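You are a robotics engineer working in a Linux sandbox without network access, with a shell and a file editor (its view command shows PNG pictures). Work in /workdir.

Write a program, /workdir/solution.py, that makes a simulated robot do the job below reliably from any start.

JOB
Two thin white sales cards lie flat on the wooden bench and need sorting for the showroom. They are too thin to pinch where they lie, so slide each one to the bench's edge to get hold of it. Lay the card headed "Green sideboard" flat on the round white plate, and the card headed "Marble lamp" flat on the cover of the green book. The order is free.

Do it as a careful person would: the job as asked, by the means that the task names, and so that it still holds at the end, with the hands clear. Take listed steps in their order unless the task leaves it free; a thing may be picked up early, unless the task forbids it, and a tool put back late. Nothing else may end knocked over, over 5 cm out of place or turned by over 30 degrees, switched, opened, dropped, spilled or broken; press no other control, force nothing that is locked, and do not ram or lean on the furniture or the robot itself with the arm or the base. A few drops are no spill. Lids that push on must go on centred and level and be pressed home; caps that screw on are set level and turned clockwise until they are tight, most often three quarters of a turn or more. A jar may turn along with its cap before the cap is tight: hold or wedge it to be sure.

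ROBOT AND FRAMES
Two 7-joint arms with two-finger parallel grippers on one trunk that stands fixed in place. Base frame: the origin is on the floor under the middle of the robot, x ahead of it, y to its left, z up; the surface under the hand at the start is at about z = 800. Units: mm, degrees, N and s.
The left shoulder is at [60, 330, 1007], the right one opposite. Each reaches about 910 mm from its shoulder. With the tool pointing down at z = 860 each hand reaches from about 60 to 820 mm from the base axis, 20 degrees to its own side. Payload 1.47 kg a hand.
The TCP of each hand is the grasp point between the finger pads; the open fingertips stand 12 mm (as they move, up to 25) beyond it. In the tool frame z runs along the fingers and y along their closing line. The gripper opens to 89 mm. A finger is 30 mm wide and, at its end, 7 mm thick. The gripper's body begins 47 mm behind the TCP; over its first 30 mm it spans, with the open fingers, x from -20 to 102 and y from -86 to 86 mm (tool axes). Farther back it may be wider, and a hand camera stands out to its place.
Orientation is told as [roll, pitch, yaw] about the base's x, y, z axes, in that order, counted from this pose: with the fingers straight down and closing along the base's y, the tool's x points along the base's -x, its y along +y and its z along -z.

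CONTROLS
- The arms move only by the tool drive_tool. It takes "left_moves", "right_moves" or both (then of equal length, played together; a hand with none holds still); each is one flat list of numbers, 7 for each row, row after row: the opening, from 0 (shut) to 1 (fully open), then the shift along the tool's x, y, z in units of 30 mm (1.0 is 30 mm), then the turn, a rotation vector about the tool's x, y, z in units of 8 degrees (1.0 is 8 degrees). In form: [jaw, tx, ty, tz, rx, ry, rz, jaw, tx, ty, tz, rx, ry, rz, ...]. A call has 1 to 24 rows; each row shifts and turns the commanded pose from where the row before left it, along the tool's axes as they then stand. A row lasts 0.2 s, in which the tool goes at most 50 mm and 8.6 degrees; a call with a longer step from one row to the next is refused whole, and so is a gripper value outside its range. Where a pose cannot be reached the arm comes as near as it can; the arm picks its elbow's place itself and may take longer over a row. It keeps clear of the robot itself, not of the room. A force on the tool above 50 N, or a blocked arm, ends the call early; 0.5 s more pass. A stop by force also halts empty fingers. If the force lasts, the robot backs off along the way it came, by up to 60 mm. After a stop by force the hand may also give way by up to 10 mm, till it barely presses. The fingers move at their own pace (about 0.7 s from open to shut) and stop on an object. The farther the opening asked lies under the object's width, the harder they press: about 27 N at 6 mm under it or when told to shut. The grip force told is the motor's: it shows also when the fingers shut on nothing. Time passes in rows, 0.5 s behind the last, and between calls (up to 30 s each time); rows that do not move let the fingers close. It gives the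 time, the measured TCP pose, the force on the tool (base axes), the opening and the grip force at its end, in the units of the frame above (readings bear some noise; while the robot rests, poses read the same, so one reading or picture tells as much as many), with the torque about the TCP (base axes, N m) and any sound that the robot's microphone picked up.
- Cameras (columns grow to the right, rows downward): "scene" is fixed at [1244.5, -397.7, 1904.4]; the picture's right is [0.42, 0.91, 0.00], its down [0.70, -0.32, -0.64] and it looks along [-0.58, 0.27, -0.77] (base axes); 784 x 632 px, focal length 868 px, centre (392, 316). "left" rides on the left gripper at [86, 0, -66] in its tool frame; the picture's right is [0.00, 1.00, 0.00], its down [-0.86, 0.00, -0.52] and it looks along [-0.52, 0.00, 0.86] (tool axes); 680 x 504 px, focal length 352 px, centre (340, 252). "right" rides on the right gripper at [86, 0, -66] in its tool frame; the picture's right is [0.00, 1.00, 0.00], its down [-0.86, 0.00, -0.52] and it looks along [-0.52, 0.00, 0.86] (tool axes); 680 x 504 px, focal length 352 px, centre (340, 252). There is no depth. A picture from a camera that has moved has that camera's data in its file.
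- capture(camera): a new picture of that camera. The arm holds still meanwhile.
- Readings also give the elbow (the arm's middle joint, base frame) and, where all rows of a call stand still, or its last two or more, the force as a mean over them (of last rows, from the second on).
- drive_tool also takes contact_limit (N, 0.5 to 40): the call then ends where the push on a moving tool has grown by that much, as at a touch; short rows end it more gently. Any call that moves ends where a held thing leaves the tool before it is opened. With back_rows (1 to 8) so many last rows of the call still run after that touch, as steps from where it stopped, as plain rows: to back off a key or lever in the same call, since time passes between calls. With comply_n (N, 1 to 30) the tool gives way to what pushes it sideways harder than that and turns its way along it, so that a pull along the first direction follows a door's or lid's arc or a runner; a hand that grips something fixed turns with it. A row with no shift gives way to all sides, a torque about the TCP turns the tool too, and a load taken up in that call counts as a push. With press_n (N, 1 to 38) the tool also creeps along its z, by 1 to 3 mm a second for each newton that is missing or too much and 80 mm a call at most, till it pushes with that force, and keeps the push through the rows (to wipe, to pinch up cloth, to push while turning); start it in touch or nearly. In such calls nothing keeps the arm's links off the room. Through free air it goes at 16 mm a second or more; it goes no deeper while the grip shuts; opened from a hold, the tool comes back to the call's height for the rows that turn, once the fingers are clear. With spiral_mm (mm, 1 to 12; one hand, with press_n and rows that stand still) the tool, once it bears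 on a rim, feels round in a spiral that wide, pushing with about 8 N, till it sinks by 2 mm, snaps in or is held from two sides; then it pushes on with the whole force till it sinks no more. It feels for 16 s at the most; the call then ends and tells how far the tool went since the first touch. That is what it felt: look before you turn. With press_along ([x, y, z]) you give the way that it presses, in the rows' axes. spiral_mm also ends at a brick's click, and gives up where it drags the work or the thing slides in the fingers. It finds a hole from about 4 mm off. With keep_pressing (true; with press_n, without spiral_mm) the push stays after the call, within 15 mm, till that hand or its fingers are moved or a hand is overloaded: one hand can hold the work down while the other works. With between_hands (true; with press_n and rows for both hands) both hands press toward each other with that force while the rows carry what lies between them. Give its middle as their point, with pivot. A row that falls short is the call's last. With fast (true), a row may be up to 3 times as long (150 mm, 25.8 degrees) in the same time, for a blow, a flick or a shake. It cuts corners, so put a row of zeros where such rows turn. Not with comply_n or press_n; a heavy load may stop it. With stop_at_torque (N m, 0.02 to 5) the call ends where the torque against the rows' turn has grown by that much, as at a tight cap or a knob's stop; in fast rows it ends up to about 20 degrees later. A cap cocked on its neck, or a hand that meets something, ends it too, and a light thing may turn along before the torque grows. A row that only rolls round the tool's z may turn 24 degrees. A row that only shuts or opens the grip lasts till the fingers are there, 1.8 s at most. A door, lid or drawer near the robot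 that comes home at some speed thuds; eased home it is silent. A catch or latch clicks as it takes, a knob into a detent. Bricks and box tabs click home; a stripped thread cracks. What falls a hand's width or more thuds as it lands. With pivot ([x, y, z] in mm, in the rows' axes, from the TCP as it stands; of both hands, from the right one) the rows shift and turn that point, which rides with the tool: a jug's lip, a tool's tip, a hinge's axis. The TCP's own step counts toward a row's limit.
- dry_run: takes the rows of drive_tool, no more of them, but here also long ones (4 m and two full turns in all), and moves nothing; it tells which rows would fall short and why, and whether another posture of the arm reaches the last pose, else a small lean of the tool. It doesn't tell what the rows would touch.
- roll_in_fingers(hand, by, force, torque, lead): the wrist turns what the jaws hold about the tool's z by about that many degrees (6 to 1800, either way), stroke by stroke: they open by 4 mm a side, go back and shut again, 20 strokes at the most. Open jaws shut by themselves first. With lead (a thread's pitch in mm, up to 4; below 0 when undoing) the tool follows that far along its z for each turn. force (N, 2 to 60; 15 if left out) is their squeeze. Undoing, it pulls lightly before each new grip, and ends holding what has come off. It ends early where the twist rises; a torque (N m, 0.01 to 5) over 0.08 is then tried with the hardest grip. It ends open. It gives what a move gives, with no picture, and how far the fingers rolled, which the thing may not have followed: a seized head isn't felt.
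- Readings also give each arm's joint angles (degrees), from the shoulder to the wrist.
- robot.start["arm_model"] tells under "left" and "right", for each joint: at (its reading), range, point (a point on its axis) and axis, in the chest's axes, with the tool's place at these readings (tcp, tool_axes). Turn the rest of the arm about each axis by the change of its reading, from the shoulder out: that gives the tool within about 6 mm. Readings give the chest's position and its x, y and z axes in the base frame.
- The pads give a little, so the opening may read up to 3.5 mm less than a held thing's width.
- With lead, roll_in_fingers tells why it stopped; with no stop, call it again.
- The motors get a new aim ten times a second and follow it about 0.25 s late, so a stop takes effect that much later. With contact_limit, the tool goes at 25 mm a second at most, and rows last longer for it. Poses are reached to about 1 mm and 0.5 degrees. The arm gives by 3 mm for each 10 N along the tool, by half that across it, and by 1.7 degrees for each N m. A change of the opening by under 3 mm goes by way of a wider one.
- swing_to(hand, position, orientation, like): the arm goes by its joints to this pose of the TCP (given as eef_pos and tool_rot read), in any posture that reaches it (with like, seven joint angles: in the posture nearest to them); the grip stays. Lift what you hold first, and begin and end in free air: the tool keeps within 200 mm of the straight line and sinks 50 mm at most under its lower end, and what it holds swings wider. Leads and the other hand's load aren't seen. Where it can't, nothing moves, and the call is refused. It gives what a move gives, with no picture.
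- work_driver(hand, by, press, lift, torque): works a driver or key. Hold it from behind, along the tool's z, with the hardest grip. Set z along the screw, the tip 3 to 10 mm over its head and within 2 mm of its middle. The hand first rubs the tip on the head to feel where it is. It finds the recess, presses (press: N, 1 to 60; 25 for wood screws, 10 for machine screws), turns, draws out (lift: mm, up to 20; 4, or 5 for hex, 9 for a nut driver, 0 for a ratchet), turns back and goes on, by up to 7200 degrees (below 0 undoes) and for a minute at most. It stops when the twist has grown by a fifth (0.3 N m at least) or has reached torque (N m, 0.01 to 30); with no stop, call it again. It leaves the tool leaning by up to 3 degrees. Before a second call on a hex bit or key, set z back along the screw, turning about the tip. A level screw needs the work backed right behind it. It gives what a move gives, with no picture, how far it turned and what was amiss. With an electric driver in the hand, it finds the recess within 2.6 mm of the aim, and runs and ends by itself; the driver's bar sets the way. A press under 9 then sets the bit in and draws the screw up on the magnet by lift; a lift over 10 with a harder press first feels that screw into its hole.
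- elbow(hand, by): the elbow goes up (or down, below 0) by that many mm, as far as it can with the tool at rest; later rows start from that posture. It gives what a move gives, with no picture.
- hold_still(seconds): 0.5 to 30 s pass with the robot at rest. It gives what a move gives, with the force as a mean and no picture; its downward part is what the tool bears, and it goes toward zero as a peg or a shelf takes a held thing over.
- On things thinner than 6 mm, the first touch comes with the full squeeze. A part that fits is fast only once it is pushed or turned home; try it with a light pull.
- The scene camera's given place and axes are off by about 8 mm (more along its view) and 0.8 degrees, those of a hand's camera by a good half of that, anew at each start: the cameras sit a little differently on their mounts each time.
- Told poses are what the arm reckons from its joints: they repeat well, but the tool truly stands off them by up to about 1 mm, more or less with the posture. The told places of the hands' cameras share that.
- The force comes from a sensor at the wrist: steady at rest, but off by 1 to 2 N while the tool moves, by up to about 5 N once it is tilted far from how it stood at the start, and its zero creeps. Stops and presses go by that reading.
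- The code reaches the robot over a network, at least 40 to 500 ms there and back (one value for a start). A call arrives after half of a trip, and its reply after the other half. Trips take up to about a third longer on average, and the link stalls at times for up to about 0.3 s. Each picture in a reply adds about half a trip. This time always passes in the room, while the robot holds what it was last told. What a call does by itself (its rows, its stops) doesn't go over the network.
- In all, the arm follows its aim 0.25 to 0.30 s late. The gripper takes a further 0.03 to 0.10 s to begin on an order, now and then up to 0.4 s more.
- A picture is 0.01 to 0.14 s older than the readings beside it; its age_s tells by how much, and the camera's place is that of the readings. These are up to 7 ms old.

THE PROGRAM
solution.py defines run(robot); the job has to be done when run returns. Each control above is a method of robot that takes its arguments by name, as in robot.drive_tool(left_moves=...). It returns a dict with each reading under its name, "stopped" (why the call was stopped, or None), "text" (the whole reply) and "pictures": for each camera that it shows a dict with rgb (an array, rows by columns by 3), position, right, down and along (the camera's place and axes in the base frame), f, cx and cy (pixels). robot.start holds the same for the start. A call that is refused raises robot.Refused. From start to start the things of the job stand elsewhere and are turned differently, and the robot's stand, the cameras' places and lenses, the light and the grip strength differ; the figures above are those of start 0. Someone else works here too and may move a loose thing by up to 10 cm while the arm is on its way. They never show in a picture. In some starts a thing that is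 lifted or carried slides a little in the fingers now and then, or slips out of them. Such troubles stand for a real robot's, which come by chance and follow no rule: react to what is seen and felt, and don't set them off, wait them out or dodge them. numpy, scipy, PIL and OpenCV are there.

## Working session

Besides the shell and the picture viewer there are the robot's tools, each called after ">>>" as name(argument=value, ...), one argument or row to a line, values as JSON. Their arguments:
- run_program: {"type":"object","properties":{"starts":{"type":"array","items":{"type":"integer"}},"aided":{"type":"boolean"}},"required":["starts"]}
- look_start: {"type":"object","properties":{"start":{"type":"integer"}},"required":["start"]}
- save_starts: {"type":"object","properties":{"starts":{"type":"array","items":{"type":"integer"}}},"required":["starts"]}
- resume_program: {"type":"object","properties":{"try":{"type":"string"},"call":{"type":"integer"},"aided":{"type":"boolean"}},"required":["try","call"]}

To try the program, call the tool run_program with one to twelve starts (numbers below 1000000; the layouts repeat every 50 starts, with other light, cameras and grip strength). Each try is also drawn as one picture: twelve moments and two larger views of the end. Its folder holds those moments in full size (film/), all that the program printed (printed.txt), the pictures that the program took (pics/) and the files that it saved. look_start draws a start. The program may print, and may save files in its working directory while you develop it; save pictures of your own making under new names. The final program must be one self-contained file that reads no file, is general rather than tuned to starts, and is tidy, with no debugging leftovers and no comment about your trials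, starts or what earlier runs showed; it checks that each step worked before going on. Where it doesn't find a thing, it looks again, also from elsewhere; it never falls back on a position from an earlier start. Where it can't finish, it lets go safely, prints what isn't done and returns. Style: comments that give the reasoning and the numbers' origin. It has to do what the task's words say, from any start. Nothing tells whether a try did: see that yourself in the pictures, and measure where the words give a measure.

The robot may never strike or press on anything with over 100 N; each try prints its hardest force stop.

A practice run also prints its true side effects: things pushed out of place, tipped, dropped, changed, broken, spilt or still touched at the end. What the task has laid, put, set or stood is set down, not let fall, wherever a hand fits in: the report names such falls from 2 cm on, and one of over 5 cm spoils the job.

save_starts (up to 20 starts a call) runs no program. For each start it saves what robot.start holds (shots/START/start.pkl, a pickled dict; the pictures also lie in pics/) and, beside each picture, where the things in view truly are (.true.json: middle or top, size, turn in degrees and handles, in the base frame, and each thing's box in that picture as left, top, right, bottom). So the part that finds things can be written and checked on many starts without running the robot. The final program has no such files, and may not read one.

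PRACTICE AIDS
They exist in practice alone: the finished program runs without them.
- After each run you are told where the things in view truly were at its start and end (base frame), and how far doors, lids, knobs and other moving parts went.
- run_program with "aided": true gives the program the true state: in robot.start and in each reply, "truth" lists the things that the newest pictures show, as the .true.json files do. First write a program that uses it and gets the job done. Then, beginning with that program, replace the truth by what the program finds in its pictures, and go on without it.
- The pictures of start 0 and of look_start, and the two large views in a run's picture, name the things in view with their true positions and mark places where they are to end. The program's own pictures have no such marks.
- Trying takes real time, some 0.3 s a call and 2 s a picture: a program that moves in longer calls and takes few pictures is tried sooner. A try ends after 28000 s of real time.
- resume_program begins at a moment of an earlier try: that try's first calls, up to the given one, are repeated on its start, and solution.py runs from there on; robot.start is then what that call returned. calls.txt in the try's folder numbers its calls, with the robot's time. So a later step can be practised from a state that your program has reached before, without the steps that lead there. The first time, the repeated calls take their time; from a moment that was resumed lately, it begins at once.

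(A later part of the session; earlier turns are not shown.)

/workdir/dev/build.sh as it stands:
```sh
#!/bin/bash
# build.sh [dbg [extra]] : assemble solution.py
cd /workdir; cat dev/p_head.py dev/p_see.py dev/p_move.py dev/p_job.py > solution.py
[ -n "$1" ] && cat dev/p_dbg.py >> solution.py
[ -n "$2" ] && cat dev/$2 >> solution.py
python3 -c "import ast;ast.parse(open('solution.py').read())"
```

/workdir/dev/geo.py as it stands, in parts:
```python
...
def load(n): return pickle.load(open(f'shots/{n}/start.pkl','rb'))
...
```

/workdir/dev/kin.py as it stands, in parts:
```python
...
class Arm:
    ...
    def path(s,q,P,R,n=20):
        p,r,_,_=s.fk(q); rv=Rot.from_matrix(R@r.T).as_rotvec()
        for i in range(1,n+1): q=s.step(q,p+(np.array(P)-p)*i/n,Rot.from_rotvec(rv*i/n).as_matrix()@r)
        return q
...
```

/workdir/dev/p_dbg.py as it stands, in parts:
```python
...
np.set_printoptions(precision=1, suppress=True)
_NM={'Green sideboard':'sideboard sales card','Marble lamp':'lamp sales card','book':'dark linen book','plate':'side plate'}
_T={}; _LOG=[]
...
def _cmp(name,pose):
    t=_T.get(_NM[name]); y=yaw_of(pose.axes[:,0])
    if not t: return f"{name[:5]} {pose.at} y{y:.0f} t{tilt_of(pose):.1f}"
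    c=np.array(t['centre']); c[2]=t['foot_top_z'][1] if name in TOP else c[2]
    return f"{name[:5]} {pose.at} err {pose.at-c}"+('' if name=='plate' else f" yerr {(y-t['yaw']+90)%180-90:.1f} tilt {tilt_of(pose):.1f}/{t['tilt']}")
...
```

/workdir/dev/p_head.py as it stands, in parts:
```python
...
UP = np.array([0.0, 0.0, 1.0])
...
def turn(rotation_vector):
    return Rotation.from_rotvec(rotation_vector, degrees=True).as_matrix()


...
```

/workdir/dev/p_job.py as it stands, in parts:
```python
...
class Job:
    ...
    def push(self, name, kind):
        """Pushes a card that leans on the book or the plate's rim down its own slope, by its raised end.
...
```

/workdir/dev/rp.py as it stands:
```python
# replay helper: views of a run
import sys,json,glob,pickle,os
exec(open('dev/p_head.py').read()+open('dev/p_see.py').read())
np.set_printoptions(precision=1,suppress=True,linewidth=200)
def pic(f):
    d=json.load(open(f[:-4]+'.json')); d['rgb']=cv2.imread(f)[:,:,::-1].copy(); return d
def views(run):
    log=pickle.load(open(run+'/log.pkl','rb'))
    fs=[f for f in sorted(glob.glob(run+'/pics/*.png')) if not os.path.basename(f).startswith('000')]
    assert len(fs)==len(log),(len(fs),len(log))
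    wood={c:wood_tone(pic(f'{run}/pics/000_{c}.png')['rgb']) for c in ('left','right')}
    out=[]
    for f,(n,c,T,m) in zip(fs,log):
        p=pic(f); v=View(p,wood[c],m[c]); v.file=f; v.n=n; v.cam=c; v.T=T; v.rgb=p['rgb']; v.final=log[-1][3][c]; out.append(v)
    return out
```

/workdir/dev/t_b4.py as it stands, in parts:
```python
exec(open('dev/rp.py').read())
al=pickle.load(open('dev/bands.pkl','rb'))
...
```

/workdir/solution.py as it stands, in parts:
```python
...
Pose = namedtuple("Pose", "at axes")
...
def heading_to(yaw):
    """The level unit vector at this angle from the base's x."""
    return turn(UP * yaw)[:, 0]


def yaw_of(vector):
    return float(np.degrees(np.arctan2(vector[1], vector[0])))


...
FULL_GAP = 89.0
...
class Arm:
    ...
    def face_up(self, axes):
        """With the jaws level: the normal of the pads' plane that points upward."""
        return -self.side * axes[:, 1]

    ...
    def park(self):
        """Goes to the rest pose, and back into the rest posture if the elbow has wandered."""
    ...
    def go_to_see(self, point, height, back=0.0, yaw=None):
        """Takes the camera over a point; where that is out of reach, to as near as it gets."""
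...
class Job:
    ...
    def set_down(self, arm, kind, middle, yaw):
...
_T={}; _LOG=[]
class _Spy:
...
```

```bash
cd /workdir
cat > dev/t_rest.py <<'EOF'
exec(open('dev/rp.py').read())
for run in sorted(glob.glob('runs/*')):
    if not os.path.exists(run+'/log.pkl'): continue
    log=pickle.load(open(run+'/log.pkl','rb')); last=None
    for n,c,T,m in log:
        t=T.get('sideboard sales card'); p=T.get('side plate')
        if not t or not p: continue
        d=np.subtract(t['centre'],p['centre'])
        if np.hypot(*d[:2])<60 and t['centre'][2]<822:
            loc=d@turn(UP*t['yaw']); key=(tuple(t['centre']),t['tilt'],tuple(t['foot_top_z']))
            if key!=last: print(run[5:],f"along {abs(loc[0]):.0f} across {abs(loc[1]):.0f} z {t['centre'][2]} tilt {t['tilt']} range {t['foot_top_z']} relyaw {(t['yaw']-p['yaw'])%360:.0f}")
            last=key
print(t)
EOF
python3 dev/t_rest.py; grep -n "set_down\|hover" -B1 runs/018_start10/printed.txt | cut -c1-170
```

```text
010_start1 along 2 across 1 z 811.0 tilt 1 range [810.0, 812.0] relyaw 164
011_start0 along 2 across 1 z 811.0 tilt 1 range [809.0, 812.0] relyaw 298
011_start19 along 0 across 2 z 811.0 tilt 3 range [807.0, 814.0] relyaw 94
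011_start2 along 1 across 2 z 809.0 tilt 3 range [806.0, 811.0] relyaw 352
011_start9 along 1 across 1 z 809.0 tilt 3 range [806.0, 811.0] relyaw 230
012_start2 along 1 across 3 z 809.0 tilt 3 range [806.0, 812.0] relyaw 353
012_start3 along 5 across 2 z 809.0 tilt 3 range [806.0, 813.0] relyaw 84
012_start4 along 7 across 5 z 810.0 tilt 3 range [806.0, 814.0] relyaw 278
012_start5 along 6 across 4 z 810.0 tilt 3 range [806.0, 813.0] relyaw 120
012_start6 along 1 across 2 z 809.0 tilt 3 range [806.0, 811.0] relyaw 346
012_start7 along 0 across 4 z 809.0 tilt 4 range [806.0, 812.0] relyaw 65
018_start10 along 0 across 4 z 809.0 tilt 4 range [806.0, 812.0] relyaw 37
018_start11 along 1 across 1 z 809.0 tilt 2 range [806.0, 812.0] relyaw 40
018_start12 along 1 across 0 z 811.0 tilt 2 range [808.0, 813.0] relyaw 255
018_start13 along 2 across 2 z 809.0 tilt 2 range [806.0, 812.0] relyaw 243
018_start14 along 0 across 1 z 810.0 tilt 1 range [809.0, 812.0] relyaw 11
018_start8 along 2 across 4 z 809.0 tilt 4 range [806.0, 812.0] relyaw 54
019_start14 along 52 across 16 z 816.0 tilt 8 range [806.0, 825.0] relyaw 12
019_start14 along 47 across 15 z 815.0 tilt 7 range [806.0, 824.0] relyaw 12
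019_start14 along 49 across 15 z 815.0 tilt 7 range [806.0, 824.0] relyaw 12
019_start14 along 45 across 14 z 815.0 tilt 7 range [806.0, 824.0] relyaw 12
019_start14 along 46 across 13 z 815.0 tilt 7 range [806.0, 824.0] relyaw 12
019_start14 along 43 across 12 z 815.0 tilt 7 range [806.0, 823.0] relyaw 12
019_start14 along 45 across 12 z 815.0 tilt 7 range [806.0, 823.0] relyaw 12
019_start14 along 4 across 2 z 809.0 tilt 3 range [806.0, 812.0] relyaw 59
019_start17 along 7 across 3 z 810.0 tilt 3 range [806.0, 813.0] relyaw 173
019_start7 along 1 across 2 z 810.0 tilt 1 range [810.0, 811.0] relyaw 88
021_start13 along 2 across 2 z 811.0 tilt 1 range [809.0, 812.0] relyaw 282
021_start15 along 1 across 2 z 810.0 tilt 1 range [809.0, 811.0] relyaw 227
021_start16 along 47 across 35 z 816.0 tilt 8 range [806.0, 827.0] relyaw 41
021_start16 along 45 across 33 z 816.0 tilt 7 range [807.0, 826.0] relyaw 42
021_start16 along 44 across 30 z 816.0 tilt 7 range [806.0, 825.0] relyaw 44
021_start16 along 44 across 29 z 816.0 tilt 7 range [806.0, 825.0] relyaw 45
021_start16 along 43 across 27 z 816.0 tilt 7 range [806.0, 825.0] relyaw 46
021_start16 along 44 across 26 z 815.0 tilt 7 range [806.0, 825.0] relyaw 46
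021_start16 along 42 across 26 z 815.0 tilt 7 range [806.0, 824.0] relyaw 47
021_start16 along 43 across 25 z 815.0 tilt 7 range [806.0, 824.0] relyaw 47
021_start16 along 44 across 26 z 815.0 tilt 7 range [806.0, 824.0] relyaw 47
021_start16 along 41 across 24 z 815.0 tilt 7 range [806.0, 824.0] relyaw 48
021_start16 along 43 across 24 z 815.0 tilt 7 range [806.0, 824.0] relyaw 48
021_start16 along 41 across 23 z 815.0 tilt 7 range [806.0, 824.0] relyaw 49
021_start16 along 42 across 22 z 815.0 tilt 7 range [806.0, 824.0] relyaw 49
021_start16 along 43 across 23 z 815.0 tilt 7 range [806.0, 824.0] relyaw 49
021_start16 along 41 across 21 z 815.0 tilt 7 range [806.0, 824.0] relyaw 50
021_start16 along 43 across 22 z 815.0 tilt 7 range [806.0, 824.0] relyaw 50
021_start16 along 40 across 20 z 815.0 tilt 7 range [806.0, 824.0] relyaw 50
021_start16 along 42 across 20 z 815.0 tilt 7 range [806.0, 824.0] relyaw 50
021_start16 along 40 across 19 z 815.0 tilt 7 range [806.0, 823.0] relyaw 51
021_start16 along 42 across 20 z 815.0 tilt 7 range [806.0, 824.0] relyaw 51
021_start16 along 40 across 18 z 815.0 tilt 7 range [806.0, 823.0] relyaw 52
021_start16 along 42 across 18 z 815.0 tilt 7 range [806.0, 824.0] relyaw 52
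021_start16 along 43 across 18 z 815.0 tilt 7 range [806.0, 824.0] relyaw 52
021_start16 along 40 across 17 z 815.0 tilt 7 range [806.0, 823.0] relyaw 52
021_start16 along 42 across 17 z 815.0 tilt 7 range [806.0, 824.0] relyaw 52
021_start16 along 39 across 16 z 815.0 tilt 7 range [806.0, 823.0] relyaw 52
021_start18 along 2 across 3 z 809.0 tilt 4 range [806.0, 812.0] relyaw 232
021_start3 along 1 across 0 z 811.0 tilt 0 range [810.0, 811.0] relyaw 107
021_start6 along 7 across 7 z 810.0 tilt 3 range [806.0, 814.0] relyaw 358
{'name': 'sideboard sales card', 'centre': [644.0, 275.0, 810.0], 'size': [127.0, 76.0, 0.0], 'yaw': 159.0, 'tilt': 3, 'foot_top_z': [806.0, 814.0]}
77-    [111] t=191.6 drive l [598.2, -72.7, 1158.3] F=[-0.3, 0.1, 0.6] w=88.8 q=[55, 14, -22, 85, 8, 46, -5] el=[142, 246, 1281] 
78:> hover right book 
79-    [113] t=195.0 drive r [668.0, -150.8, 883.5] F=[0.3, -0.2, -0.1] w=0.3 q=[43, 24, -23, 117, -128, 30, 64] el=[194, -231, 1254] 
80:= hover yaw -8
--
83-    [115] t=200.1 drive l [389.6, 378.7, 1150.0] F=[-0.5, 0.0, -0.4] w=88.8 q=[36, -50, -25, 128, -25, 80, 15] el=[-85, 462, 1231] 
84:> set_down right book  -8.116317490220151
--
89-    [120] t=209.8 drive r [608.7, -142.7, 942.2] F=[0.1, -0.1, 0.1] w=21.9 q=[42, 7, -22, 126, -66, 18, -2] el=[136, -289, 1292] 
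90:= set_down book [ 712.  -157.9  823.7] err [ 1.  -0.9 -4.3] yerr 0.6 tilt 0.0/0
--
130-    [171] t=310.9 drive r [637.0, 43.3, 1156.9] F=[-0.1, 0.1, -0.4] w=88.8 q=[51, 17, -22, 81, 9, 47, -5] el=[159, -241, 1273] 
131:> hover left plate 
132-    [173] t=315.1 drive l [728.5, 110.5, 877.5] F=[-0.6, -0.4, -0.3] w=0.3 q=[43, 38, -23, 98, -89, 28, 35] el=[232, 196, 1209] 
133:= hover yaw 18
--
136-    [175] t=318.9 drive r [389.2, -379.7, 1150.9] F=[0.3, 0.0, -0.5] w=88.8 q=[34, -50, -25, 128, -24, 80, 15] el=[-87, -457, 1233] 
137:> set_down left plate  18.079109332493797
--
142-    [180] t=328.6 drive l [674.9, 92.4, 924.8] F=[-0.3, 0.0, -0.6] w=21.9 q=[33, 24, -8, 105, -58, 32, 1] el=[202, 245, 1255] 
143:= set_down plate [754.7 120.4 821.6] err [-1.3  0.4  1.6]
```

```bash
cd /workdir && sed -n 172,177p runs/018_start10/calls.txt | cut -c1-150; cat > dev/x_off.py <<'EOF'


def run(robot):
    r=_Spy(robot)
    r.start=dict(robot.start); r.start['pictures']={c:r._r.capture(camera=c)['pictures'][c] for c in ('left','right')}
    job=Job(r); arm=job.left
    r.capture(camera='left'); r.capture(camera='right')
    job.right.gap=FULL_GAP; job.right.go_to_see(np.array([755.,120,800]),460,110); r.capture(camera='right'); job.right.park()
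    t=_T['sideboard sales card']; p=_T['side plate']
    job.things={'plate':Pose(np.array(p['centre'],float),np.eye(3)),'book':Pose(np.array([711.,-157,828]),np.eye(3))}
    at,axes=arm.pose; arm.gap=0.0
    n=arm.face_up(axes); x=heading_to(t['yaw']); x=x-UP*(x@n)/n[2]; x/=np.linalg.norm(x)
    arm.held=Pose((np.array(t['centre'])-at)@axes,axes.T@np.column_stack([x,np.cross(n,x),n]))
    mid=job.things['plate'].at+turn(UP*t['yaw'])@np.array([_ALONG,_ACROSS,0.])
    job.set_down(arm,'plate',mid,yaw_of(axes[:,2]))
    arm.gap=FULL_GAP; arm.go_to_see(job.things['plate'].at*[1,1,0]+UP*800,300,40,0); r.capture(camera='left')
    t=_T['sideboard sales card']; p=_T['side plate']
    print('RESULT',t,(np.subtract(t['centre'],p['centre'])@turn(UP*t['yaw'])).round())
EOF
cat > dev/off.sh <<'EOF'
#!/bin/bash
cd /workdir; dev/build.sh dbg x_off.py; echo "_ALONG,_ACROSS=$1,$2" >> solution.py
EOF
chmod +x dev/off.sh; dev/off.sh 0 12
```

```text
172 311.2 s dry_run
173 315.1 s drive_tool
174 315.4 s capture
175 318.9 s drive_tool
176 320.0 s drive_tool
177 321.5 s drive_tool
```

>>> resume_program(
  try="018_start10",
  call=175,
  aided=true,
)

```text
start 10: the program ran to its end; ended at 344 s after 16 calls; force stops 0; side effects: none; picture: runs/022_start10/film.png
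truly, at the start (base frame, mm): sideboard sales card middle [506.0, 222.0, 800.0], turned 111.0 degrees; side plate middle [756.0, 120.0, 810.0], turned 90.0 degrees; lamp sales card middle [505.0, -125.0, 800.0], turned 128.0 degrees; dark linen book middle [711.0, -157.0, 814.0], turned 127.0 degrees
truly, at the end (base frame, mm): sideboard sales card middle [750.0, 118.0, 809.0], turned 123.0 degrees; side plate middle [756.0, 120.0, 810.0], turned 91.0 degrees; lamp sales card middle [712.0, -147.0, 828.0], turned 113.0 degrees; dark linen book middle [711.0, -157.0, 814.0], turned 127.0 degrees; left cabinet door middle [906.0, 114.0, 1000.0], turned to 0.0 degrees (shut 0.0, open 100.0); right cabinet door middle [906.0, -115.0, 1000.0], turned to 0.0 degrees (shut 0.0, open 100.0); ink pad lid middle [784.0, 410.0, 814.0], turned to -0.0 degrees (shut 0.0, open 175.0); ink pad middle [785.0, 410.0, 806.0], turned -90.0 degrees
truly, parts that move: kitchen scale tare button slides from 0 (shut) to 2 (open) mm: -0 at the start, -0 to -0 on the way, -0 at the end; left cabinet door turns from 0 (shut) to 100 (open) degrees: 0 at the start, 0 to 0 on the way, 0 at the end; ink pad lid turns from 0 (shut) to 175 (open) degrees: -0 at the start, -0 to -0 on the way, -0 at the end; right cabinet door turns from 0 (shut) to 100 (open) degrees: 0 at the start, 0 to 0 on the way, 0 at the end
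    [4] t=325.0 drive r [637.0, 43.1, 1156.9] F=[-0.1, -0.3, 0.0] w=88.8 q=[54, 17, -26, 81, 11, 47, -6] el=[155, -237, 1273] 
    [6] t=329.2 drive r [391.3, -379.6, 1151.3] F=[0.2, 0.0, -0.2] w=88.8 q=[35, -50, -25, 128, -25, 79, 15] el=[-85, -461, 1232] 
> set_down left plate  18.210861446805506
    [7] t=330.3 drive l [718.8, 103.7, 873.2] F=[-0.4, -0.1, -0.1] w=0.3 q=[44, 37, -22, 99, -89, 29, 36] el=[228, 193, 1211] 
    [8] t=331.7 drive l [720.1, 102.0, 858.0] F=[-0.5, -0.1, 0.0] w=0.3 q=[44, 39, -23, 98, -91, 28, 40] el=[233, 189, 1204] 
    [9] t=333.4 drive l [720.0, 102.0, 858.8] F=[-0.6, 0.0, -0.4] w=21.9 q=[44, 39, -23, 98, -91, 28, 40] el=[233, 189, 1204] 
    [10] t=337.6 drive l [685.5, 91.5, 842.0] F=[0.4, 1.4, 1.7] w=21.6 q=[35, 34, -12, 102, -67, 26, 13] el=[235, 219, 1221] 
    [11] t=339.7 drive l [665.6, 85.1, 922.5] F=[-0.5, -0.4, -0.6] w=21.9 q=[35, 23, -8, 106, -58, 32, 2] el=[198, 243, 1256] 
= set_down plate [756. 120. 810.] err [  0.   0. -10.]
    [13] t=342.9 drive l [675.7, 120.9, 999.5] F=[-0.4, 0.0, -0.5] w=88.8 q=[25, 16, -5, 103, -17, 34, 33] el=[178, 279, 1275] 
RESULT {'name': 'sideboard sales card', 'centre': [750.0, 118.0, 809.0], 'size': [127.0, 76.0, 0.0], 'yaw': 123.0, 'tilt': 4, 'foot_top_z': [806.0, 813.0]} [ 2.  6. -1.]
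```

```bash
cd /workdir && dev/off.sh 0 22
```

```text
(no output)
```

>>> resume_program(
  try="018_start10",
  call=175,
  aided=true,
)

```text
start 10: the program ran to its end; ended at 343 s after 16 calls; force stops 0; side effects: none; picture: runs/023_start10/film.png
truly, at the start (base frame, mm): sideboard sales card middle [506.0, 222.0, 800.0], turned 111.0 degrees; side plate middle [756.0, 120.0, 810.0], turned 90.0 degrees; lamp sales card middle [505.0, -125.0, 800.0], turned 128.0 degrees; dark linen book middle [711.0, -157.0, 814.0], turned 127.0 degrees
truly, at the end (base frame, mm): sideboard sales card middle [742.0, 112.0, 810.0], turned 123.0 degrees; side plate middle [756.0, 120.0, 810.0], turned 90.0 degrees; lamp sales card middle [712.0, -147.0, 828.0], turned 113.0 degrees; dark linen book middle [711.0, -157.0, 814.0], turned 127.0 degrees; left cabinet door middle [906.0, 114.0, 1000.0], turned to 0.0 degrees (shut 0.0, open 100.0); right cabinet door middle [906.0, -115.0, 1000.0], turned to 0.0 degrees (shut 0.0, open 100.0); ink pad lid middle [784.0, 410.0, 814.0], turned to -0.0 degrees (shut 0.0, open 175.0); ink pad middle [785.0, 410.0, 806.0], turned -90.0 degrees
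truly, parts that move: left cabinet door turns from 0 (shut) to 100 (open) degrees: 0 at the start, 0 to 0 on the way, 0 at the end; ink pad lid turns from 0 (shut) to 175 (open) degrees: -0 at the start, -0 to -0 on the way, -0 at the end; right cabinet door turns from 0 (shut) to 100 (open) degrees: 0 at the start, 0 to 0 on the way, 0 at the end
    [4] t=325.0 drive r [636.8, 43.6, 1157.2] F=[0.1, -0.3, 0.0] w=88.8 q=[54, 17, -26, 81, 11, 47, -6] el=[156, -237, 1273] 
    [6] t=329.2 drive r [392.2, -381.5, 1150.0] F=[0.0, 0.1, -0.2] w=88.8 q=[36, -50, -26, 127, -25, 80, 15] el=[-84, -461, 1232] 
> set_down left plate  18.211318205828082
    [7] t=330.5 drive l [710.8, 96.6, 872.5] F=[-0.4, -0.1, -0.6] w=0.3 q=[45, 37, -22, 100, -89, 30, 37] el=[224, 192, 1213] 
    [8] t=331.9 drive l [712.4, 96.5, 858.7] F=[-0.5, -0.2, -0.4] w=0.3 q=[45, 38, -22, 100, -91, 29, 40] el=[229, 188, 1207] 
    [9] t=333.6 drive l [712.3, 96.5, 858.6] F=[-0.6, 0.2, -0.3] w=21.9 q=[45, 38, -22, 100, -91, 29, 40] el=[229, 188, 1207] 
    [10] t=337.1 drive l [676.5, 86.1, 847.0] F=[0.1, 0.2, 0.5] w=21.6 q=[36, 33, -12, 104, -66, 26, 13] el=[229, 219, 1226] 
    [11] t=339.1 drive l [659.0, 79.5, 926.2] F=[-0.5, -0.3, -0.5] w=21.9 q=[36, 22, -8, 106, -58, 33, 3] el=[193, 243, 1259] 
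= set_down plate [756. 120. 810.] err [  0.   0. -10.]
    [13] t=342.6 drive l [675.5, 119.5, 999.6] F=[-0.4, -0.1, -0.2] w=88.8 q=[26, 16, -6, 103, -16, 34, 32] el=[179, 278, 1275] 
RESULT {'name': 'sideboard sales card', 'centre': [742.0, 112.0, 810.0], 'size': [127.0, 76.0, 0.0], 'yaw': 123.0, 'tilt': 6, 'foot_top_z': [806.0, 814.0]} [ 1. 16.  0.]
```

```bash
cd /workdir && dev/off.sh 0 34
```

```text
(no output)
```

>>> resume_program(
  try="018_start10",
  call=175,
  aided=true,
)

```text
start 10: the program ran to its end; ended at 343 s after 16 calls; force stops 0; side effects: card doesn't lie flat; picture: runs/024_start10/film.png
truly, at the start (base frame, mm): sideboard sales card middle [506.0, 222.0, 800.0], turned 111.0 degrees; side plate middle [756.0, 120.0, 810.0], turned 90.0 degrees; lamp sales card middle [505.0, -125.0, 800.0], turned 128.0 degrees; dark linen book middle [711.0, -157.0, 814.0], turned 127.0 degrees
truly, at the end (base frame, mm): sideboard sales card middle [732.0, 105.0, 812.0], turned 123.0 degrees; side plate middle [756.0, 120.0, 810.0], turned 90.0 degrees; lamp sales card middle [712.0, -147.0, 828.0], turned 113.0 degrees; dark linen book middle [711.0, -157.0, 814.0], turned 127.0 degrees; left cabinet door middle [906.0, 114.0, 1000.0], turned to 0.0 degrees (shut 0.0, open 100.0); right cabinet door middle [906.0, -115.0, 1000.0], turned to 0.0 degrees (shut 0.0, open 100.0); ink pad lid middle [784.0, 410.0, 814.0], turned to -0.0 degrees (shut 0.0, open 175.0); ink pad middle [785.0, 410.0, 806.0], turned -90.0 degrees
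truly, parts that move: left cabinet door turns from 0 (shut) to 100 (open) degrees: 0 at the start, 0 to 0 on the way, 0 at the end; ink pad lid turns from 0 (shut) to 175 (open) degrees: -0 at the start, -0 to -0 on the way, -0 at the end; right cabinet door turns from 0 (shut) to 100 (open) degrees: 0 at the start, 0 to 0 on the way, 0 at the end
    [4] t=325.0 drive r [636.8, 43.6, 1157.2] F=[0.1, -0.3, 0.0] w=88.8 q=[54, 17, -26, 81, 11, 47, -6] el=[156, -237, 1273] 
    [6] t=329.2 drive r [392.2, -381.5, 1150.0] F=[0.0, 0.1, -0.2] w=88.8 q=[36, -50, -26, 127, -25, 80, 15] el=[-84, -461, 1232] 
> set_down left plate  18.211318205828082
    [7] t=330.7 drive l [701.7, 89.9, 872.9] F=[-0.5, -0.1, -0.4] w=0.3 q=[46, 36, -22, 101, -89, 31, 37] el=[219, 191, 1217] 
    [8] t=332.1 drive l [701.9, 89.0, 858.3] F=[-0.5, -0.4, -0.5] w=0.3 q=[46, 37, -22, 101, -91, 30, 41] el=[223, 187, 1210] 
    [9] t=333.8 drive l [701.9, 88.9, 858.3] F=[-0.5, 0.0, -0.2] w=21.9 q=[46, 37, -22, 101, -91, 30, 41] el=[223, 187, 1210] 
    [10] t=337.2 drive l [669.3, 78.9, 851.9] F=[-0.5, -0.2, -0.3] w=21.9 q=[38, 32, -12, 104, -66, 28, 13] el=[223, 218, 1229] 
    [11] t=339.3 drive l [649.6, 73.0, 932.6] F=[-0.4, 0.2, -0.5] w=21.9 q=[37, 21, -8, 107, -58, 34, 3] el=[186, 243, 1262] 
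= set_down plate [756. 120. 810.] err [  0.   0. -10.]
    [13] t=342.5 drive l [675.9, 120.5, 998.9] F=[-0.1, -0.3, -0.5] w=88.8 q=[27, 16, -6, 103, -16, 33, 32] el=[178, 277, 1275] 
RESULT {'name': 'sideboard sales card', 'centre': [732.0, 105.0, 812.0], 'size': [127.0, 76.0, 0.0], 'yaw': 123.0, 'tilt': 8, 'foot_top_z': [806.0, 818.0]} [ 0. 28.  2.]
```

```bash
cd /workdir && dev/off.sh 25 0
```

```text
(no output)
```

>>> resume_program(
  try="018_start10",
  call=175,
  aided=true,
)

```text
start 10: the program ran to its end; ended at 343 s after 16 calls; force stops 0; side effects: none; picture: runs/025_start10/film.png
truly, at the start (base frame, mm): sideboard sales card middle [506.0, 222.0, 800.0], turned 111.0 degrees; side plate middle [756.0, 120.0, 810.0], turned 90.0 degrees; lamp sales card middle [505.0, -125.0, 800.0], turned 128.0 degrees; dark linen book middle [711.0, -157.0, 814.0], turned 127.0 degrees
truly, at the end (base frame, mm): sideboard sales card middle [744.0, 143.0, 813.0], turned 125.0 degrees; side plate middle [756.0, 120.0, 810.0], turned 90.0 degrees; lamp sales card middle [712.0, -147.0, 828.0], turned 113.0 degrees; dark linen book middle [711.0, -157.0, 814.0], turned 127.0 degrees; left cabinet door middle [906.0, 114.0, 1000.0], turned to 0.0 degrees (shut 0.0, open 100.0); right cabinet door middle [906.0, -115.0, 1000.0], turned to 0.0 degrees (shut 0.0, open 100.0); ink pad lid middle [784.0, 410.0, 814.0], turned to -0.0 degrees (shut 0.0, open 175.0); ink pad middle [785.0, 410.0, 806.0], turned -90.0 degrees
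truly, parts that move: left cabinet door turns from 0 (shut) to 100 (open) degrees: 0 at the start, 0 to 0 on the way, 0 at the end; ink pad lid turns from 0 (shut) to 175 (open) degrees: -0 at the start, -0 to -0 on the way, -0 at the end; right cabinet door turns from 0 (shut) to 100 (open) degrees: 0 at the start, 0 to 0 on the way, 0 at the end
    [4] t=325.0 drive r [636.7, 43.2, 1157.0] F=[-0.1, -0.3, 0.0] w=88.8 q=[54, 17, -26, 81, 11, 47, -6] el=[155, -237, 1273] 
    [6] t=329.2 drive r [391.8, -379.3, 1151.0] F=[0.1, 0.0, -0.2] w=88.8 q=[35, -50, -25, 128, -25, 79, 15] el=[-85, -460, 1232] 
> set_down left plate  18.211318205828082
    [7] t=330.5 drive l [714.6, 129.7, 872.1] F=[-0.5, -0.3, -0.6] w=0.3 q=[44, 35, -24, 102, -94, 27, 40] el=[225, 201, 1218] 
    [8] t=331.9 drive l [714.5, 130.0, 859.5] F=[-0.5, -0.2, -0.4] w=0.3 q=[44, 37, -24, 102, -97, 26, 44] el=[229, 198, 1213] 
    [9] t=333.6 drive l [714.4, 130.0, 859.4] F=[-0.6, 0.1, -0.3] w=21.9 q=[44, 37, -24, 102, -96, 26, 44] el=[229, 198, 1213] 
    [10] t=337.1 drive l [680.3, 118.6, 843.6] F=[-0.3, 0.0, -0.3] w=21.9 q=[35, 32, -14, 106, -69, 23, 14] el=[229, 228, 1230] 
    [11] t=339.3 drive l [660.6, 112.5, 923.7] F=[-0.2, -0.2, -0.4] w=21.9 q=[34, 20, -10, 110, -60, 29, 2] el=[189, 254, 1264] 
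= set_down plate [756. 120. 810.] err [  0.   0. -10.]
    [13] t=342.5 drive l [676.1, 119.7, 1000.0] F=[-0.3, -0.1, -0.2] w=88.8 q=[27, 16, -6, 103, -17, 34, 33] el=[178, 277, 1275] 
RESULT {'name': 'sideboard sales card', 'centre': [744.0, 143.0, 813.0], 'size': [127.0, 76.0, 0.0], 'yaw': 125.0, 'tilt': 6, 'foot_top_z': [806.0, 821.0]} [26. -3.  3.]
```

```bash
cd /workdir
awk '/INJECTED drop left/{f=1} f' runs/021_start16/printed.txt | grep -A14 '^> slide' | grep -v 'w=88\|^> with\|^> surv' | cut -c1-75,130-210 | sed -n 1,45p; echo; awk '/INJECTED drop left/{f=1} f' runs/019_start14/printed.txt | grep -A22 '^> slide Green' | grep -v 'w=88\|^> with\|^> surv' | cut -c1-75,130-210 | sed -n 1,60p; echo flat; grep -A14 '^> slide' runs/018_start10/printed.txt | cut -c1-75,130-210 | head -40
```

```text
> slide Green sideboard  
    [264] t=420.9 drive l [633.3, 180.8, 865.0] F=[0.4, 0.2, 0.4] w=0.0 q=[
    [265] t=422.9 drive l [632.8, 179.8, 844.5] F=[0.1, 0.5, 1.5] w=0.0 q=[ped in row 7 (left hand): the force on the tool changed by as much as was asked; 
    [267] t=425.1 drive l [633.0, 179.2, 842.1] F=[-2.5, 0.3, 6.9] w=0.0 q=
    [268] t=430.5 drive l [675.7, 185.8, 838.2] F=[-1.7, -0.2, 6.5] w=0.0 q
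    [269] t=436.0 drive l [715.5, 192.9, 832.8] F=[-0.8, -0.6, 6.2] w=0.0 q
    [270] t=437.1 drive l [715.4, 193.0, 832.8] F=[1.9, 0.0, 6.6] w=0.0 q=[
Looking again: "Green sideboard" is not under the fingertips
    [272] t=440.1 drive l [714.7, 192.8, 923.8] F=[0.5, 0.1, 0.3] w=0.0 q=[
--
> slide Green sideboard  
    [401] t=679.2 drive l [667.3, 183.8, 865.4] F=[0.3, 0.5, 0.0] w=0.0 q=[
    [402] t=681.4 drive l [666.6, 185.4, 840.5] F=[0.5, 0.9, 1.1] w=0.0 q=[ped in row 8 (left hand): the force on the tool changed by as much as was asked; 
    [404] t=683.6 drive l [667.1, 185.1, 839.7] F=[-0.9, 0.5, 7.9] w=0.0 q=
    [405] t=689.0 drive l [708.1, 193.1, 834.7] F=[-1.7, -0.3, 6.8] w=0.0 q
    [406] t=691.5 drive l [718.1, 195.9, 833.6] F=[1.6, 0.6, 6.7] w=0.0 q=[
Looking again: "Green sideboard" is not under the fingertips
    [408] t=693.7 drive l [717.0, 197.5, 923.5] F=[0.5, 0.7, -0.4] w=0.0 q=
--
> slide Green sideboard  
    [422] t=718.8 drive l [667.5, 186.1, 864.9] F=[0.6, 0.7, -0.1] w=0.0 q=
    [423] t=720.8 drive l [667.7, 185.5, 840.1] F=[0.8, 0.6, 1.0] w=0.0 q=[ped in row 7 (left hand): the force on the tool changed by as much as was asked; 
    [425] t=723.0 drive l [668.5, 185.2, 839.5] F=[-1.1, 0.5, 7.3] w=0.0 q=
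    [426] t=728.5 drive l [709.9, 192.4, 834.7] F=[-1.4, -0.2, 6.4] w=0.0 q
    [427] t=730.9 drive l [719.7, 193.9, 833.4] F=[1.1, 0.7, 7.1] w=0.0 q=[
Looking again: "Green sideboard" is not under the fingertips
    [429] t=733.9 drive l [718.6, 193.7, 923.7] F=[0.6, 0.6, -0.1] w=0.0 q=
--
> slide Green sideboard  
    [443] t=758.2 drive l [669.3, 186.7, 865.3] F=[0.5, 0.6, 0.1] w=0.0 q=[
    [444] t=760.4 drive l [668.6, 186.9, 840.4] F=[0.9, 0.7, 0.6] w=0.0 q=[ped in row 8 (left hand): the force on the tool changed by as much as was asked; 
    [446] t=762.6 drive l [669.4, 186.7, 839.5] F=[-0.9, 0.8, 7.4] w=0.0 q=
    [447] t=768.0 drive l [711.2, 193.1, 834.6] F=[-2.0, -0.2, 6.8] w=0.0 q
    [448] t=770.3 drive l [718.9, 194.6, 833.5] F=[3.3, 0.0, 6.7] w=0.0 q=[
Looking again: "Green sideboard" is not under the fingertips
    [450] t=772.5 drive l [718.1, 195.6, 924.1] F=[0.5, 0.9, -0.4] w=0.0 q=
--
> slide Green sideboard  
    [464] t=796.9 drive l [670.3, 186.8, 865.0] F=[0.6, 0.8, -0.1] w=0.0 q=
    [465] t=798.9 drive l [670.2, 186.4, 840.3] F=[0.7, 1.0, 1.2] w=0.0 q=[ped in row 7 (left hand): the force on the tool changed by as much as was asked; 
    [467] t=801.1 drive l [671.2, 186.0, 839.2] F=[-1.5, 0.8, 8.5] w=0.0 q=
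    [468] t=806.6 drive l [713.0, 193.3, 834.5] F=[-1.2, -0.1, 6.5] w=0.0 q
    [469] t=808.8 drive l [721.2, 194.8, 833.4] F=[3.2, 0.4, 6.3] w=0.0 q=[
Looking again: "Green sideboard" is not under the fingertips
    [471] t=811.1 drive l [719.3, 195.3, 923.2] F=[0.5, 0.7, -0.2] w=0.0 q=

> slide Green sideboard  
    [142] t=240.8 drive l [533.8, 263.4, 864.9] F=[0.2, -0.4, -0.4] w=0.0 q
    [143] t=242.9 drive l [533.6, 264.9, 841.9] F=[0.3, -0.1, 0.6] w=0.0 q=pped in row 7 (left hand): the force on the tool changed by as much as was asked;
    [145] t=245.4 drive l [534.2, 264.8, 841.2] F=[-0.7, 0.0, 7.7] w=0.0 q=
    [146] t=251.0 drive l [565.3, 291.9, 836.2] F=[-2.0, -2.1, 6.4] w=0.0 q
    [147] t=254.0 drive l [575.0, 301.4, 834.4] F=[0.3, 0.1, 7.7] w=0.0 q=[
Looking again: "Green sideboard" is not under the fingertips
    [149] t=256.7 drive l [573.1, 301.4, 926.8] F=[0.2, -0.1, -0.5] w=0.0 q
= survey Green [535.7 266.9 817.7] err [0.7 0.9 2.7] yerr -0.9 tilt 9.4/7 |l [ 453.7 -199.4  801.2] err [0.7 0.6 1.2] yerr 0.6 tilt 2.4/0 | book [ 595.8 -12
> slide Green sideboard  
    [165] t=280.6 drive l [536.7, 266.7, 866.9] F=[-0.1, -0.5, -0.4] w=0.0 
    [166] t=282.8 drive l [535.5, 266.6, 841.7] F=[0.3, -0.1, 0.6] w=0.0 q=pped in row 7 (left hand): the force on the tool changed by as much as was asked;
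    [168] t=285.3 drive l [536.2, 266.5, 841.1] F=[-2.4, -0.2, 8.2] w=0.0 q
    [169] t=290.9 drive l [567.7, 293.9, 836.1] F=[-1.8, -2.1, 6.0] w=0.0 q
    [170] t=293.5 drive l [575.2, 301.4, 834.9] F=[0.3, -0.3, 7.3] w=0.0 q=
Looking again: "Green sideboard" is not under the fingertips
    [172] t=296.0 drive l [571.7, 300.4, 925.9] F=[0.2, -0.4, -0.8] w=0.0 q
= survey Green [537.4 269.8 817.1] err [0.4 0.8 2.1] yerr -0.5 tilt 8.5/7 |l [ 453.7 -199.2  801.2] err [0.7 0.8 1.2] yerr 0.6 tilt 2.3/0 | book [ 596.2 -12
> slide Green sideboard  
    [189] t=320.3 drive l [537.5, 270.7, 865.5] F=[0.2, -0.5, -0.1] w=0.0 q
    [190] t=322.6 drive l [537.3, 270.8, 841.2] F=[0.2, -0.2, 0.6] w=0.0 q=pped in row 8 (left hand): the force on the tool changed by as much as was asked;
    [192] t=325.2 drive l [537.9, 270.6, 840.7] F=[-2.4, 0.0, 8.0] w=0.0 q=
    [193] t=330.7 drive l [569.1, 294.6, 835.9] F=[-2.1, -2.0, 6.5] w=0.0 q
    [194] t=333.1 drive l [575.3, 299.8, 835.0] F=[0.1, 0.3, 7.4] w=0.0 q=[
Looking again: "Green sideboard" is not under the fingertips
    [196] t=336.4 drive l [573.8, 299.0, 926.4] F=[0.1, -0.3, -0.6] w=0.0 q
= survey Green [539.4 271.8 817.4] err [0.4 0.8 2.4] yerr -0.4 tilt 8.8/7 |l [ 453.5 -199.4  801.3] err [0.5 0.6 1.3] yerr 0.6 tilt 2.7/0 | book [ 595.8 -12
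> slide Green sideboard  
    [212] t=359.0 drive l [540.2, 272.6, 866.8] F=[0.2, -0.5, -0.3] w=0.0 q
    [213] t=361.3 drive l [539.5, 272.5, 841.0] F=[0.1, -0.5, 0.9] w=0.0 q=pped in row 8 (left hand): the force on the tool changed by as much as was asked;
    [215] t=363.8 drive l [540.5, 272.6, 840.5] F=[-0.6, 0.4, 7.5] w=0.0 q=
    [216] t=369.4 drive l [507.1, 251.5, 838.0] F=[2.8, 1.0, 7.3] w=0.0 q=[
    [217] t=375.0 drive l [473.6, 230.6, 833.4] F=[1.7, 0.2, 7.6] w=0.0 q=[
    [218] t=376.1 drive l [473.6, 230.4, 833.3] F=[-1.2, -0.2, 8.5] w=0.0 q
Looking again: "Green sideboard" is not under the fingertips
    [220] t=379.5 drive l [473.4, 230.7, 926.2] F=[0.1, -0.4, -0.3] w=0.0 q
= survey Green [485.6 239.7 821.8] err [-0.4  1.7  1.8] yerr -0.6 tilt 2.0/arbl [ 453.5 -199.6  801.1] err [0.5 0.4 1.1] yerr 0.7 tilt 2.6/0 | book [ 595.8 
> slide Green sideboard  
    [236] t=402.9 drive l [487.5, 240.1, 866.0] F=[0.3, -0.3, -0.1] w=0.0 q
    [237] t=405.0 drive l [486.6, 238.5, 844.9] F=[-0.3, 0.1, 1.2] w=0.0 q=ed in row 7 (left hand): the force on the tool changed by as much as was asked; t
    [239] t=407.5 drive l [485.9, 236.8, 838.6] F=[-2.0, -1.9, 4.3] w=0.0 q
    [240] t=413.1 drive l [455.7, 212.9, 830.6] F=[2.6, 0.9, 6.7] w=0.0 q=[
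    [241] t=418.7 drive l [423.5, 186.8, 827.1] F=[0.4, -1.1, 5.8] w=0.0 q=
    [242] t=419.9 drive l [423.8, 187.0, 826.9] F=[-3.2, -1.7, 9.3] w=0.0 q
Looking again: "Green sideboard" is not under the fingertips
    [244] t=422.5 drive l [423.5, 189.0, 927.5] F=[0.0, -0.6, -0.2] w=0.0 q
= survey Green [474.5 229.  820. ] err [-0.5 -0.   2. ] yerr -0.3 tilt 15.9err 0.6 tilt 2.6/0 | plate [560.5 292.8 820.9] err [-0.5 -0.2  0.9] | book [ 596.
> slide Green sideboard  
    [265] t=454.7 drive l [473.9, 229.1, 865.9] F=[0.5, -0.1, -0.5] w=0.0 q
    [266] t=456.8 drive l [474.1, 229.8, 844.4] F=[0.8, 0.4, 2.1] w=0.0 q=[d in row 7 (left hand): the force on the tool changed by as much as was asked; th
Looking again: "Green sideboard" is not under the fingertips
    [268] t=460.0 drive l [475.6, 228.8, 930.6] F=[0.3, -0.2, -0.4] w=0.0 q
= survey Green [398.1 225.1 802. ] err [0.1 1.1 2. ] yerr -0.5 tilt 2.0/0 |l [ 453.5 -199.2  801.2] err [0.5 0.8 1.2] yerr 0.5 tilt 3.0/0 | book [ 595.9 -12
> slide Green sideboard  
    [288] t=486.2 drive l [411.1, 226.0, 865.9] F=[0.5, -0.2, -0.6] w=0.0 q
    [289] t=489.1 drive l [409.1, 224.9, 825.0] F=[0.2, 0.1, 1.6] w=0.0 q=[pped in row 11 (left hand): the force on the tool changed by as much as was asked
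    [291] t=491.6 drive l [410.3, 224.3, 824.5] F=[-2.9, 1.0, 8.5] w=0.0 q=
    [292] t=495.9 drive l [399.1, 199.0, 824.8] F=[0.0, 0.3, 1.2] w=0.0 q=[ped in row 18 (left hand): the force on the tool changed by as much as was asked;
    [293] t=497.5 drive l [399.5, 198.3, 865.7] F=[0.4, -0.4, -0.3] w=0.0 q
    [294] t=498.5 drive l [400.7, 198.2, 865.6] F=[0.1, 0.2, -0.5] w=0.0 q=
flat
> slide Marble lamp  
    [64] t=109.0 drive r [450.4, -126.3, 926.8] F=[0.4, 0.0, -0.2] w=88.8 q
    [66] t=111.4 drive r [515.6, -125.1, 866.5] F=[0.1, -0.1, -0.1] w=0.0 q
    [67] t=114.5 drive r [515.9, -125.8, 824.6] F=[0.2, -0.4, 0.8] w=0.0 q=opped in row 11 (right hand): the force on the tool changed by as much as was ask
Looking again: "Marble lamp" is not under the fingertips
> withdraw
    [69] t=117.4 drive r [515.5, -126.0, 931.6] F=[0.3, -0.2, -0.9] w=0.0 q
    [70] t=119.8 drive r [390.2, -379.0, 1150.3] F=[0.3, -0.2, -0.2] w=88.80] 
> survey
    [72] t=122.0 drive l [423.2, 221.1, 1021.7] F=[-0.3, 0.2, 0.3] w=88.8 q
    [74] t=125.7 drive l [391.5, 380.1, 1149.6] F=[-0.1, -0.5, 0.6] w=88.8  
    [76] t=128.3 drive r [422.1, -125.7, 1021.3] F=[0.4, 0.2, -0.5] w=88.8 
    [78] t=132.3 drive r [390.3, -380.6, 1149.4] F=[0.3, 0.2, -0.3] w=88.8 ] 
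    [80] t=135.4 drive l [672.6, 117.8, 1021.7] F=[-0.7, -0.2, -0.1] w=88.8
    [82] t=140.0 drive l [390.2, 381.2, 1148.4] F=[-0.1, 0.0, -0.5] w=88.8  
--
> slide Marble lamp  
    [90] t=150.5 drive r [380.3, -91.1, 927.2] F=[0.1, -0.3, -0.6] w=88.8 q
    [92] t=153.3 drive r [446.2, -91.3, 867.3] F=[0.1, -0.2, -0.3] w=0.0 q=
    [93] t=156.4 drive r [445.7, -90.8, 825.1] F=[0.1, -0.2, 0.7] w=0.0 q=[pped in row 11 (right hand): the force on the tool changed by as much as was aske
    [95] t=159.0 drive r [446.5, -90.0, 824.6] F=[-1.4, -1.3, 7.9] w=0.0 q=
    [96] t=164.6 drive r [408.9, -100.5, 824.7] F=[4.2, 0.8, 8.3] w=0.0 q=[
    [97] t=166.9 drive r [402.4, -102.5, 824.8] F=[-0.3, -1.6, 10.2] w=0.0 
    [99] t=169.6 drive r [400.8, -103.4, 914.8] F=[0.1, -0.1, -0.4] w=0.0 q
= slide Marbl [ 391.6 -101.8  800.8] err [-0.4 -0.8  0.8] yerr -0.2 tilt 0.
> pinch Marble lamp right
    [100] t=174.1 drive r [293.1, -102.0, 865.7] F=[0.7, -0.1, -0.2] w=21.9
    [102] t=177.3 drive l [366.7, -19.9, 1028.6] F=[-0.2, -0.4, -0.3] w=88. 
    [103] t=178.8 drive r [294.4, -101.1, 806.0] F=[0.4, -0.4, -0.1] w=21.9
    [105] t=183.4 drive r [347.1, -100.9, 806.2] F=[-0.2, -0.5, -0.2] w=21. stopped in row 15 (right hand): the force on the tool changed by as much as was 
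    [106] t=184.4 drive r [345.6, -101.5, 808.3] F=[0.4, -0.2, -0.2] w=21.9
--
> slide Green sideboard  
    [137] t=236.6 drive l [451.7, 221.0, 926.9] F=[-0.4, -0.3, 0.1] w=88.8 
    [139] t=239.7 drive l [517.0, 220.7, 866.5] F=[-0.6, -0.3, -0.5] w=0.0 
    [140] t=242.6 drive l [517.3, 221.6, 824.7] F=[-0.3, 0.1, 0.5] w=0.0 q=ped in row 11 (left hand): the force on the tool changed by as much as was asked;
    [142] t=245.3 drive l [517.7, 221.1, 824.5] F=[-1.5, 0.8, 6.4] w=0.0 q=
    [143] t=250.9 drive l [489.0, 192.9, 824.3] F=[1.9, 2.0, 6.8] w=0.0 q=[
    [144] t=256.6 drive l [459.3, 165.0, 824.4] F=[1.2, 1.3, 7.3] w=0.0 q=[
    [145] t=257.9 drive l [459.3, 165.0, 824.4] F=[-1.6, -0.8, 8.4] w=0.0 q
```

```bash
cd /workdir && python3 - <<'EOF'
import glob,re,numpy as np
for run in sorted(glob.glob('runs/0[12]*')):
    try: L=open(run+'/printed.txt').read().split('\n')
    except: continue
    prev=None; out=[]
    for l in L:
        if l.startswith('> pinch'): prev=None
        m=re.match(r'= check_hold held \[(.*?)\]',l)
        if m:
            h=np.array(m.group(1).split(),float)
            if prev is not None: out.append((h-prev)[[0,2]].round(1).tolist())
            prev=h
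    if out: print(run[5:],out)
EOF
```

```text
010_start1 [[-0.2, -0.3], [-0.6, 0.5]]
011_start0 [[0.7, -0.9], [0.2, -0.9]]
011_start19 [[-1.7, -0.9], [-1.2, 0.4]]
011_start2 [[-0.1, 0.6], [-0.2, -1.8]]
011_start9 [[-1.2, -0.9], [-2.5, -0.3]]
012_start2 [[-0.4, -1.0], [0.1, -1.5]]
012_start3 [[-0.6, 0.3], [-1.1, 0.5]]
012_start4 [[-0.2, 2.9], [-0.3, 0.1]]
012_start5 [[-0.9, -0.9], [-0.2, 0.7]]
012_start6 [[-0.9, 0.4], [0.6, 0.7]]
012_start7 [[0.0, 0.5], [-0.7, 1.2]]
018_start10 [[-0.4, 0.5], [-1.0, -0.4]]
018_start11 [[-0.9, -0.6], [-0.6, 0.3]]
018_start12 [[-0.9, -1.3], [0.3, -0.8]]
018_start13 [[-0.3, -0.3], [2.1, -0.7]]
018_start14 [[0.0, 0.0], [-0.8, 0.0]]
018_start8 [[-0.6, 3.5], [1.3, 1.9]]
019_start14 [[-0.1, 0.9], [-0.7, -0.2]]
019_start15 [[-0.2, -1.6]]
019_start17 [[0.1, 0.9], [-0.7, 0.6]]
019_start7 [[-0.6, 0.8]]
021_start13 [[-0.4, -0.6], [1.5, -0.2]]
021_start15 [[0.0, 0.3]]
021_start16 [[0.4, 0.7]]
021_start18 [[-0.5, 0.3], [0.7, 0.4]]
021_start3 [[-0.7, 0.3], [-0.5, 0.3]]
021_start6 [[0.3, 1.8], [-0.7, 0.1]]
```

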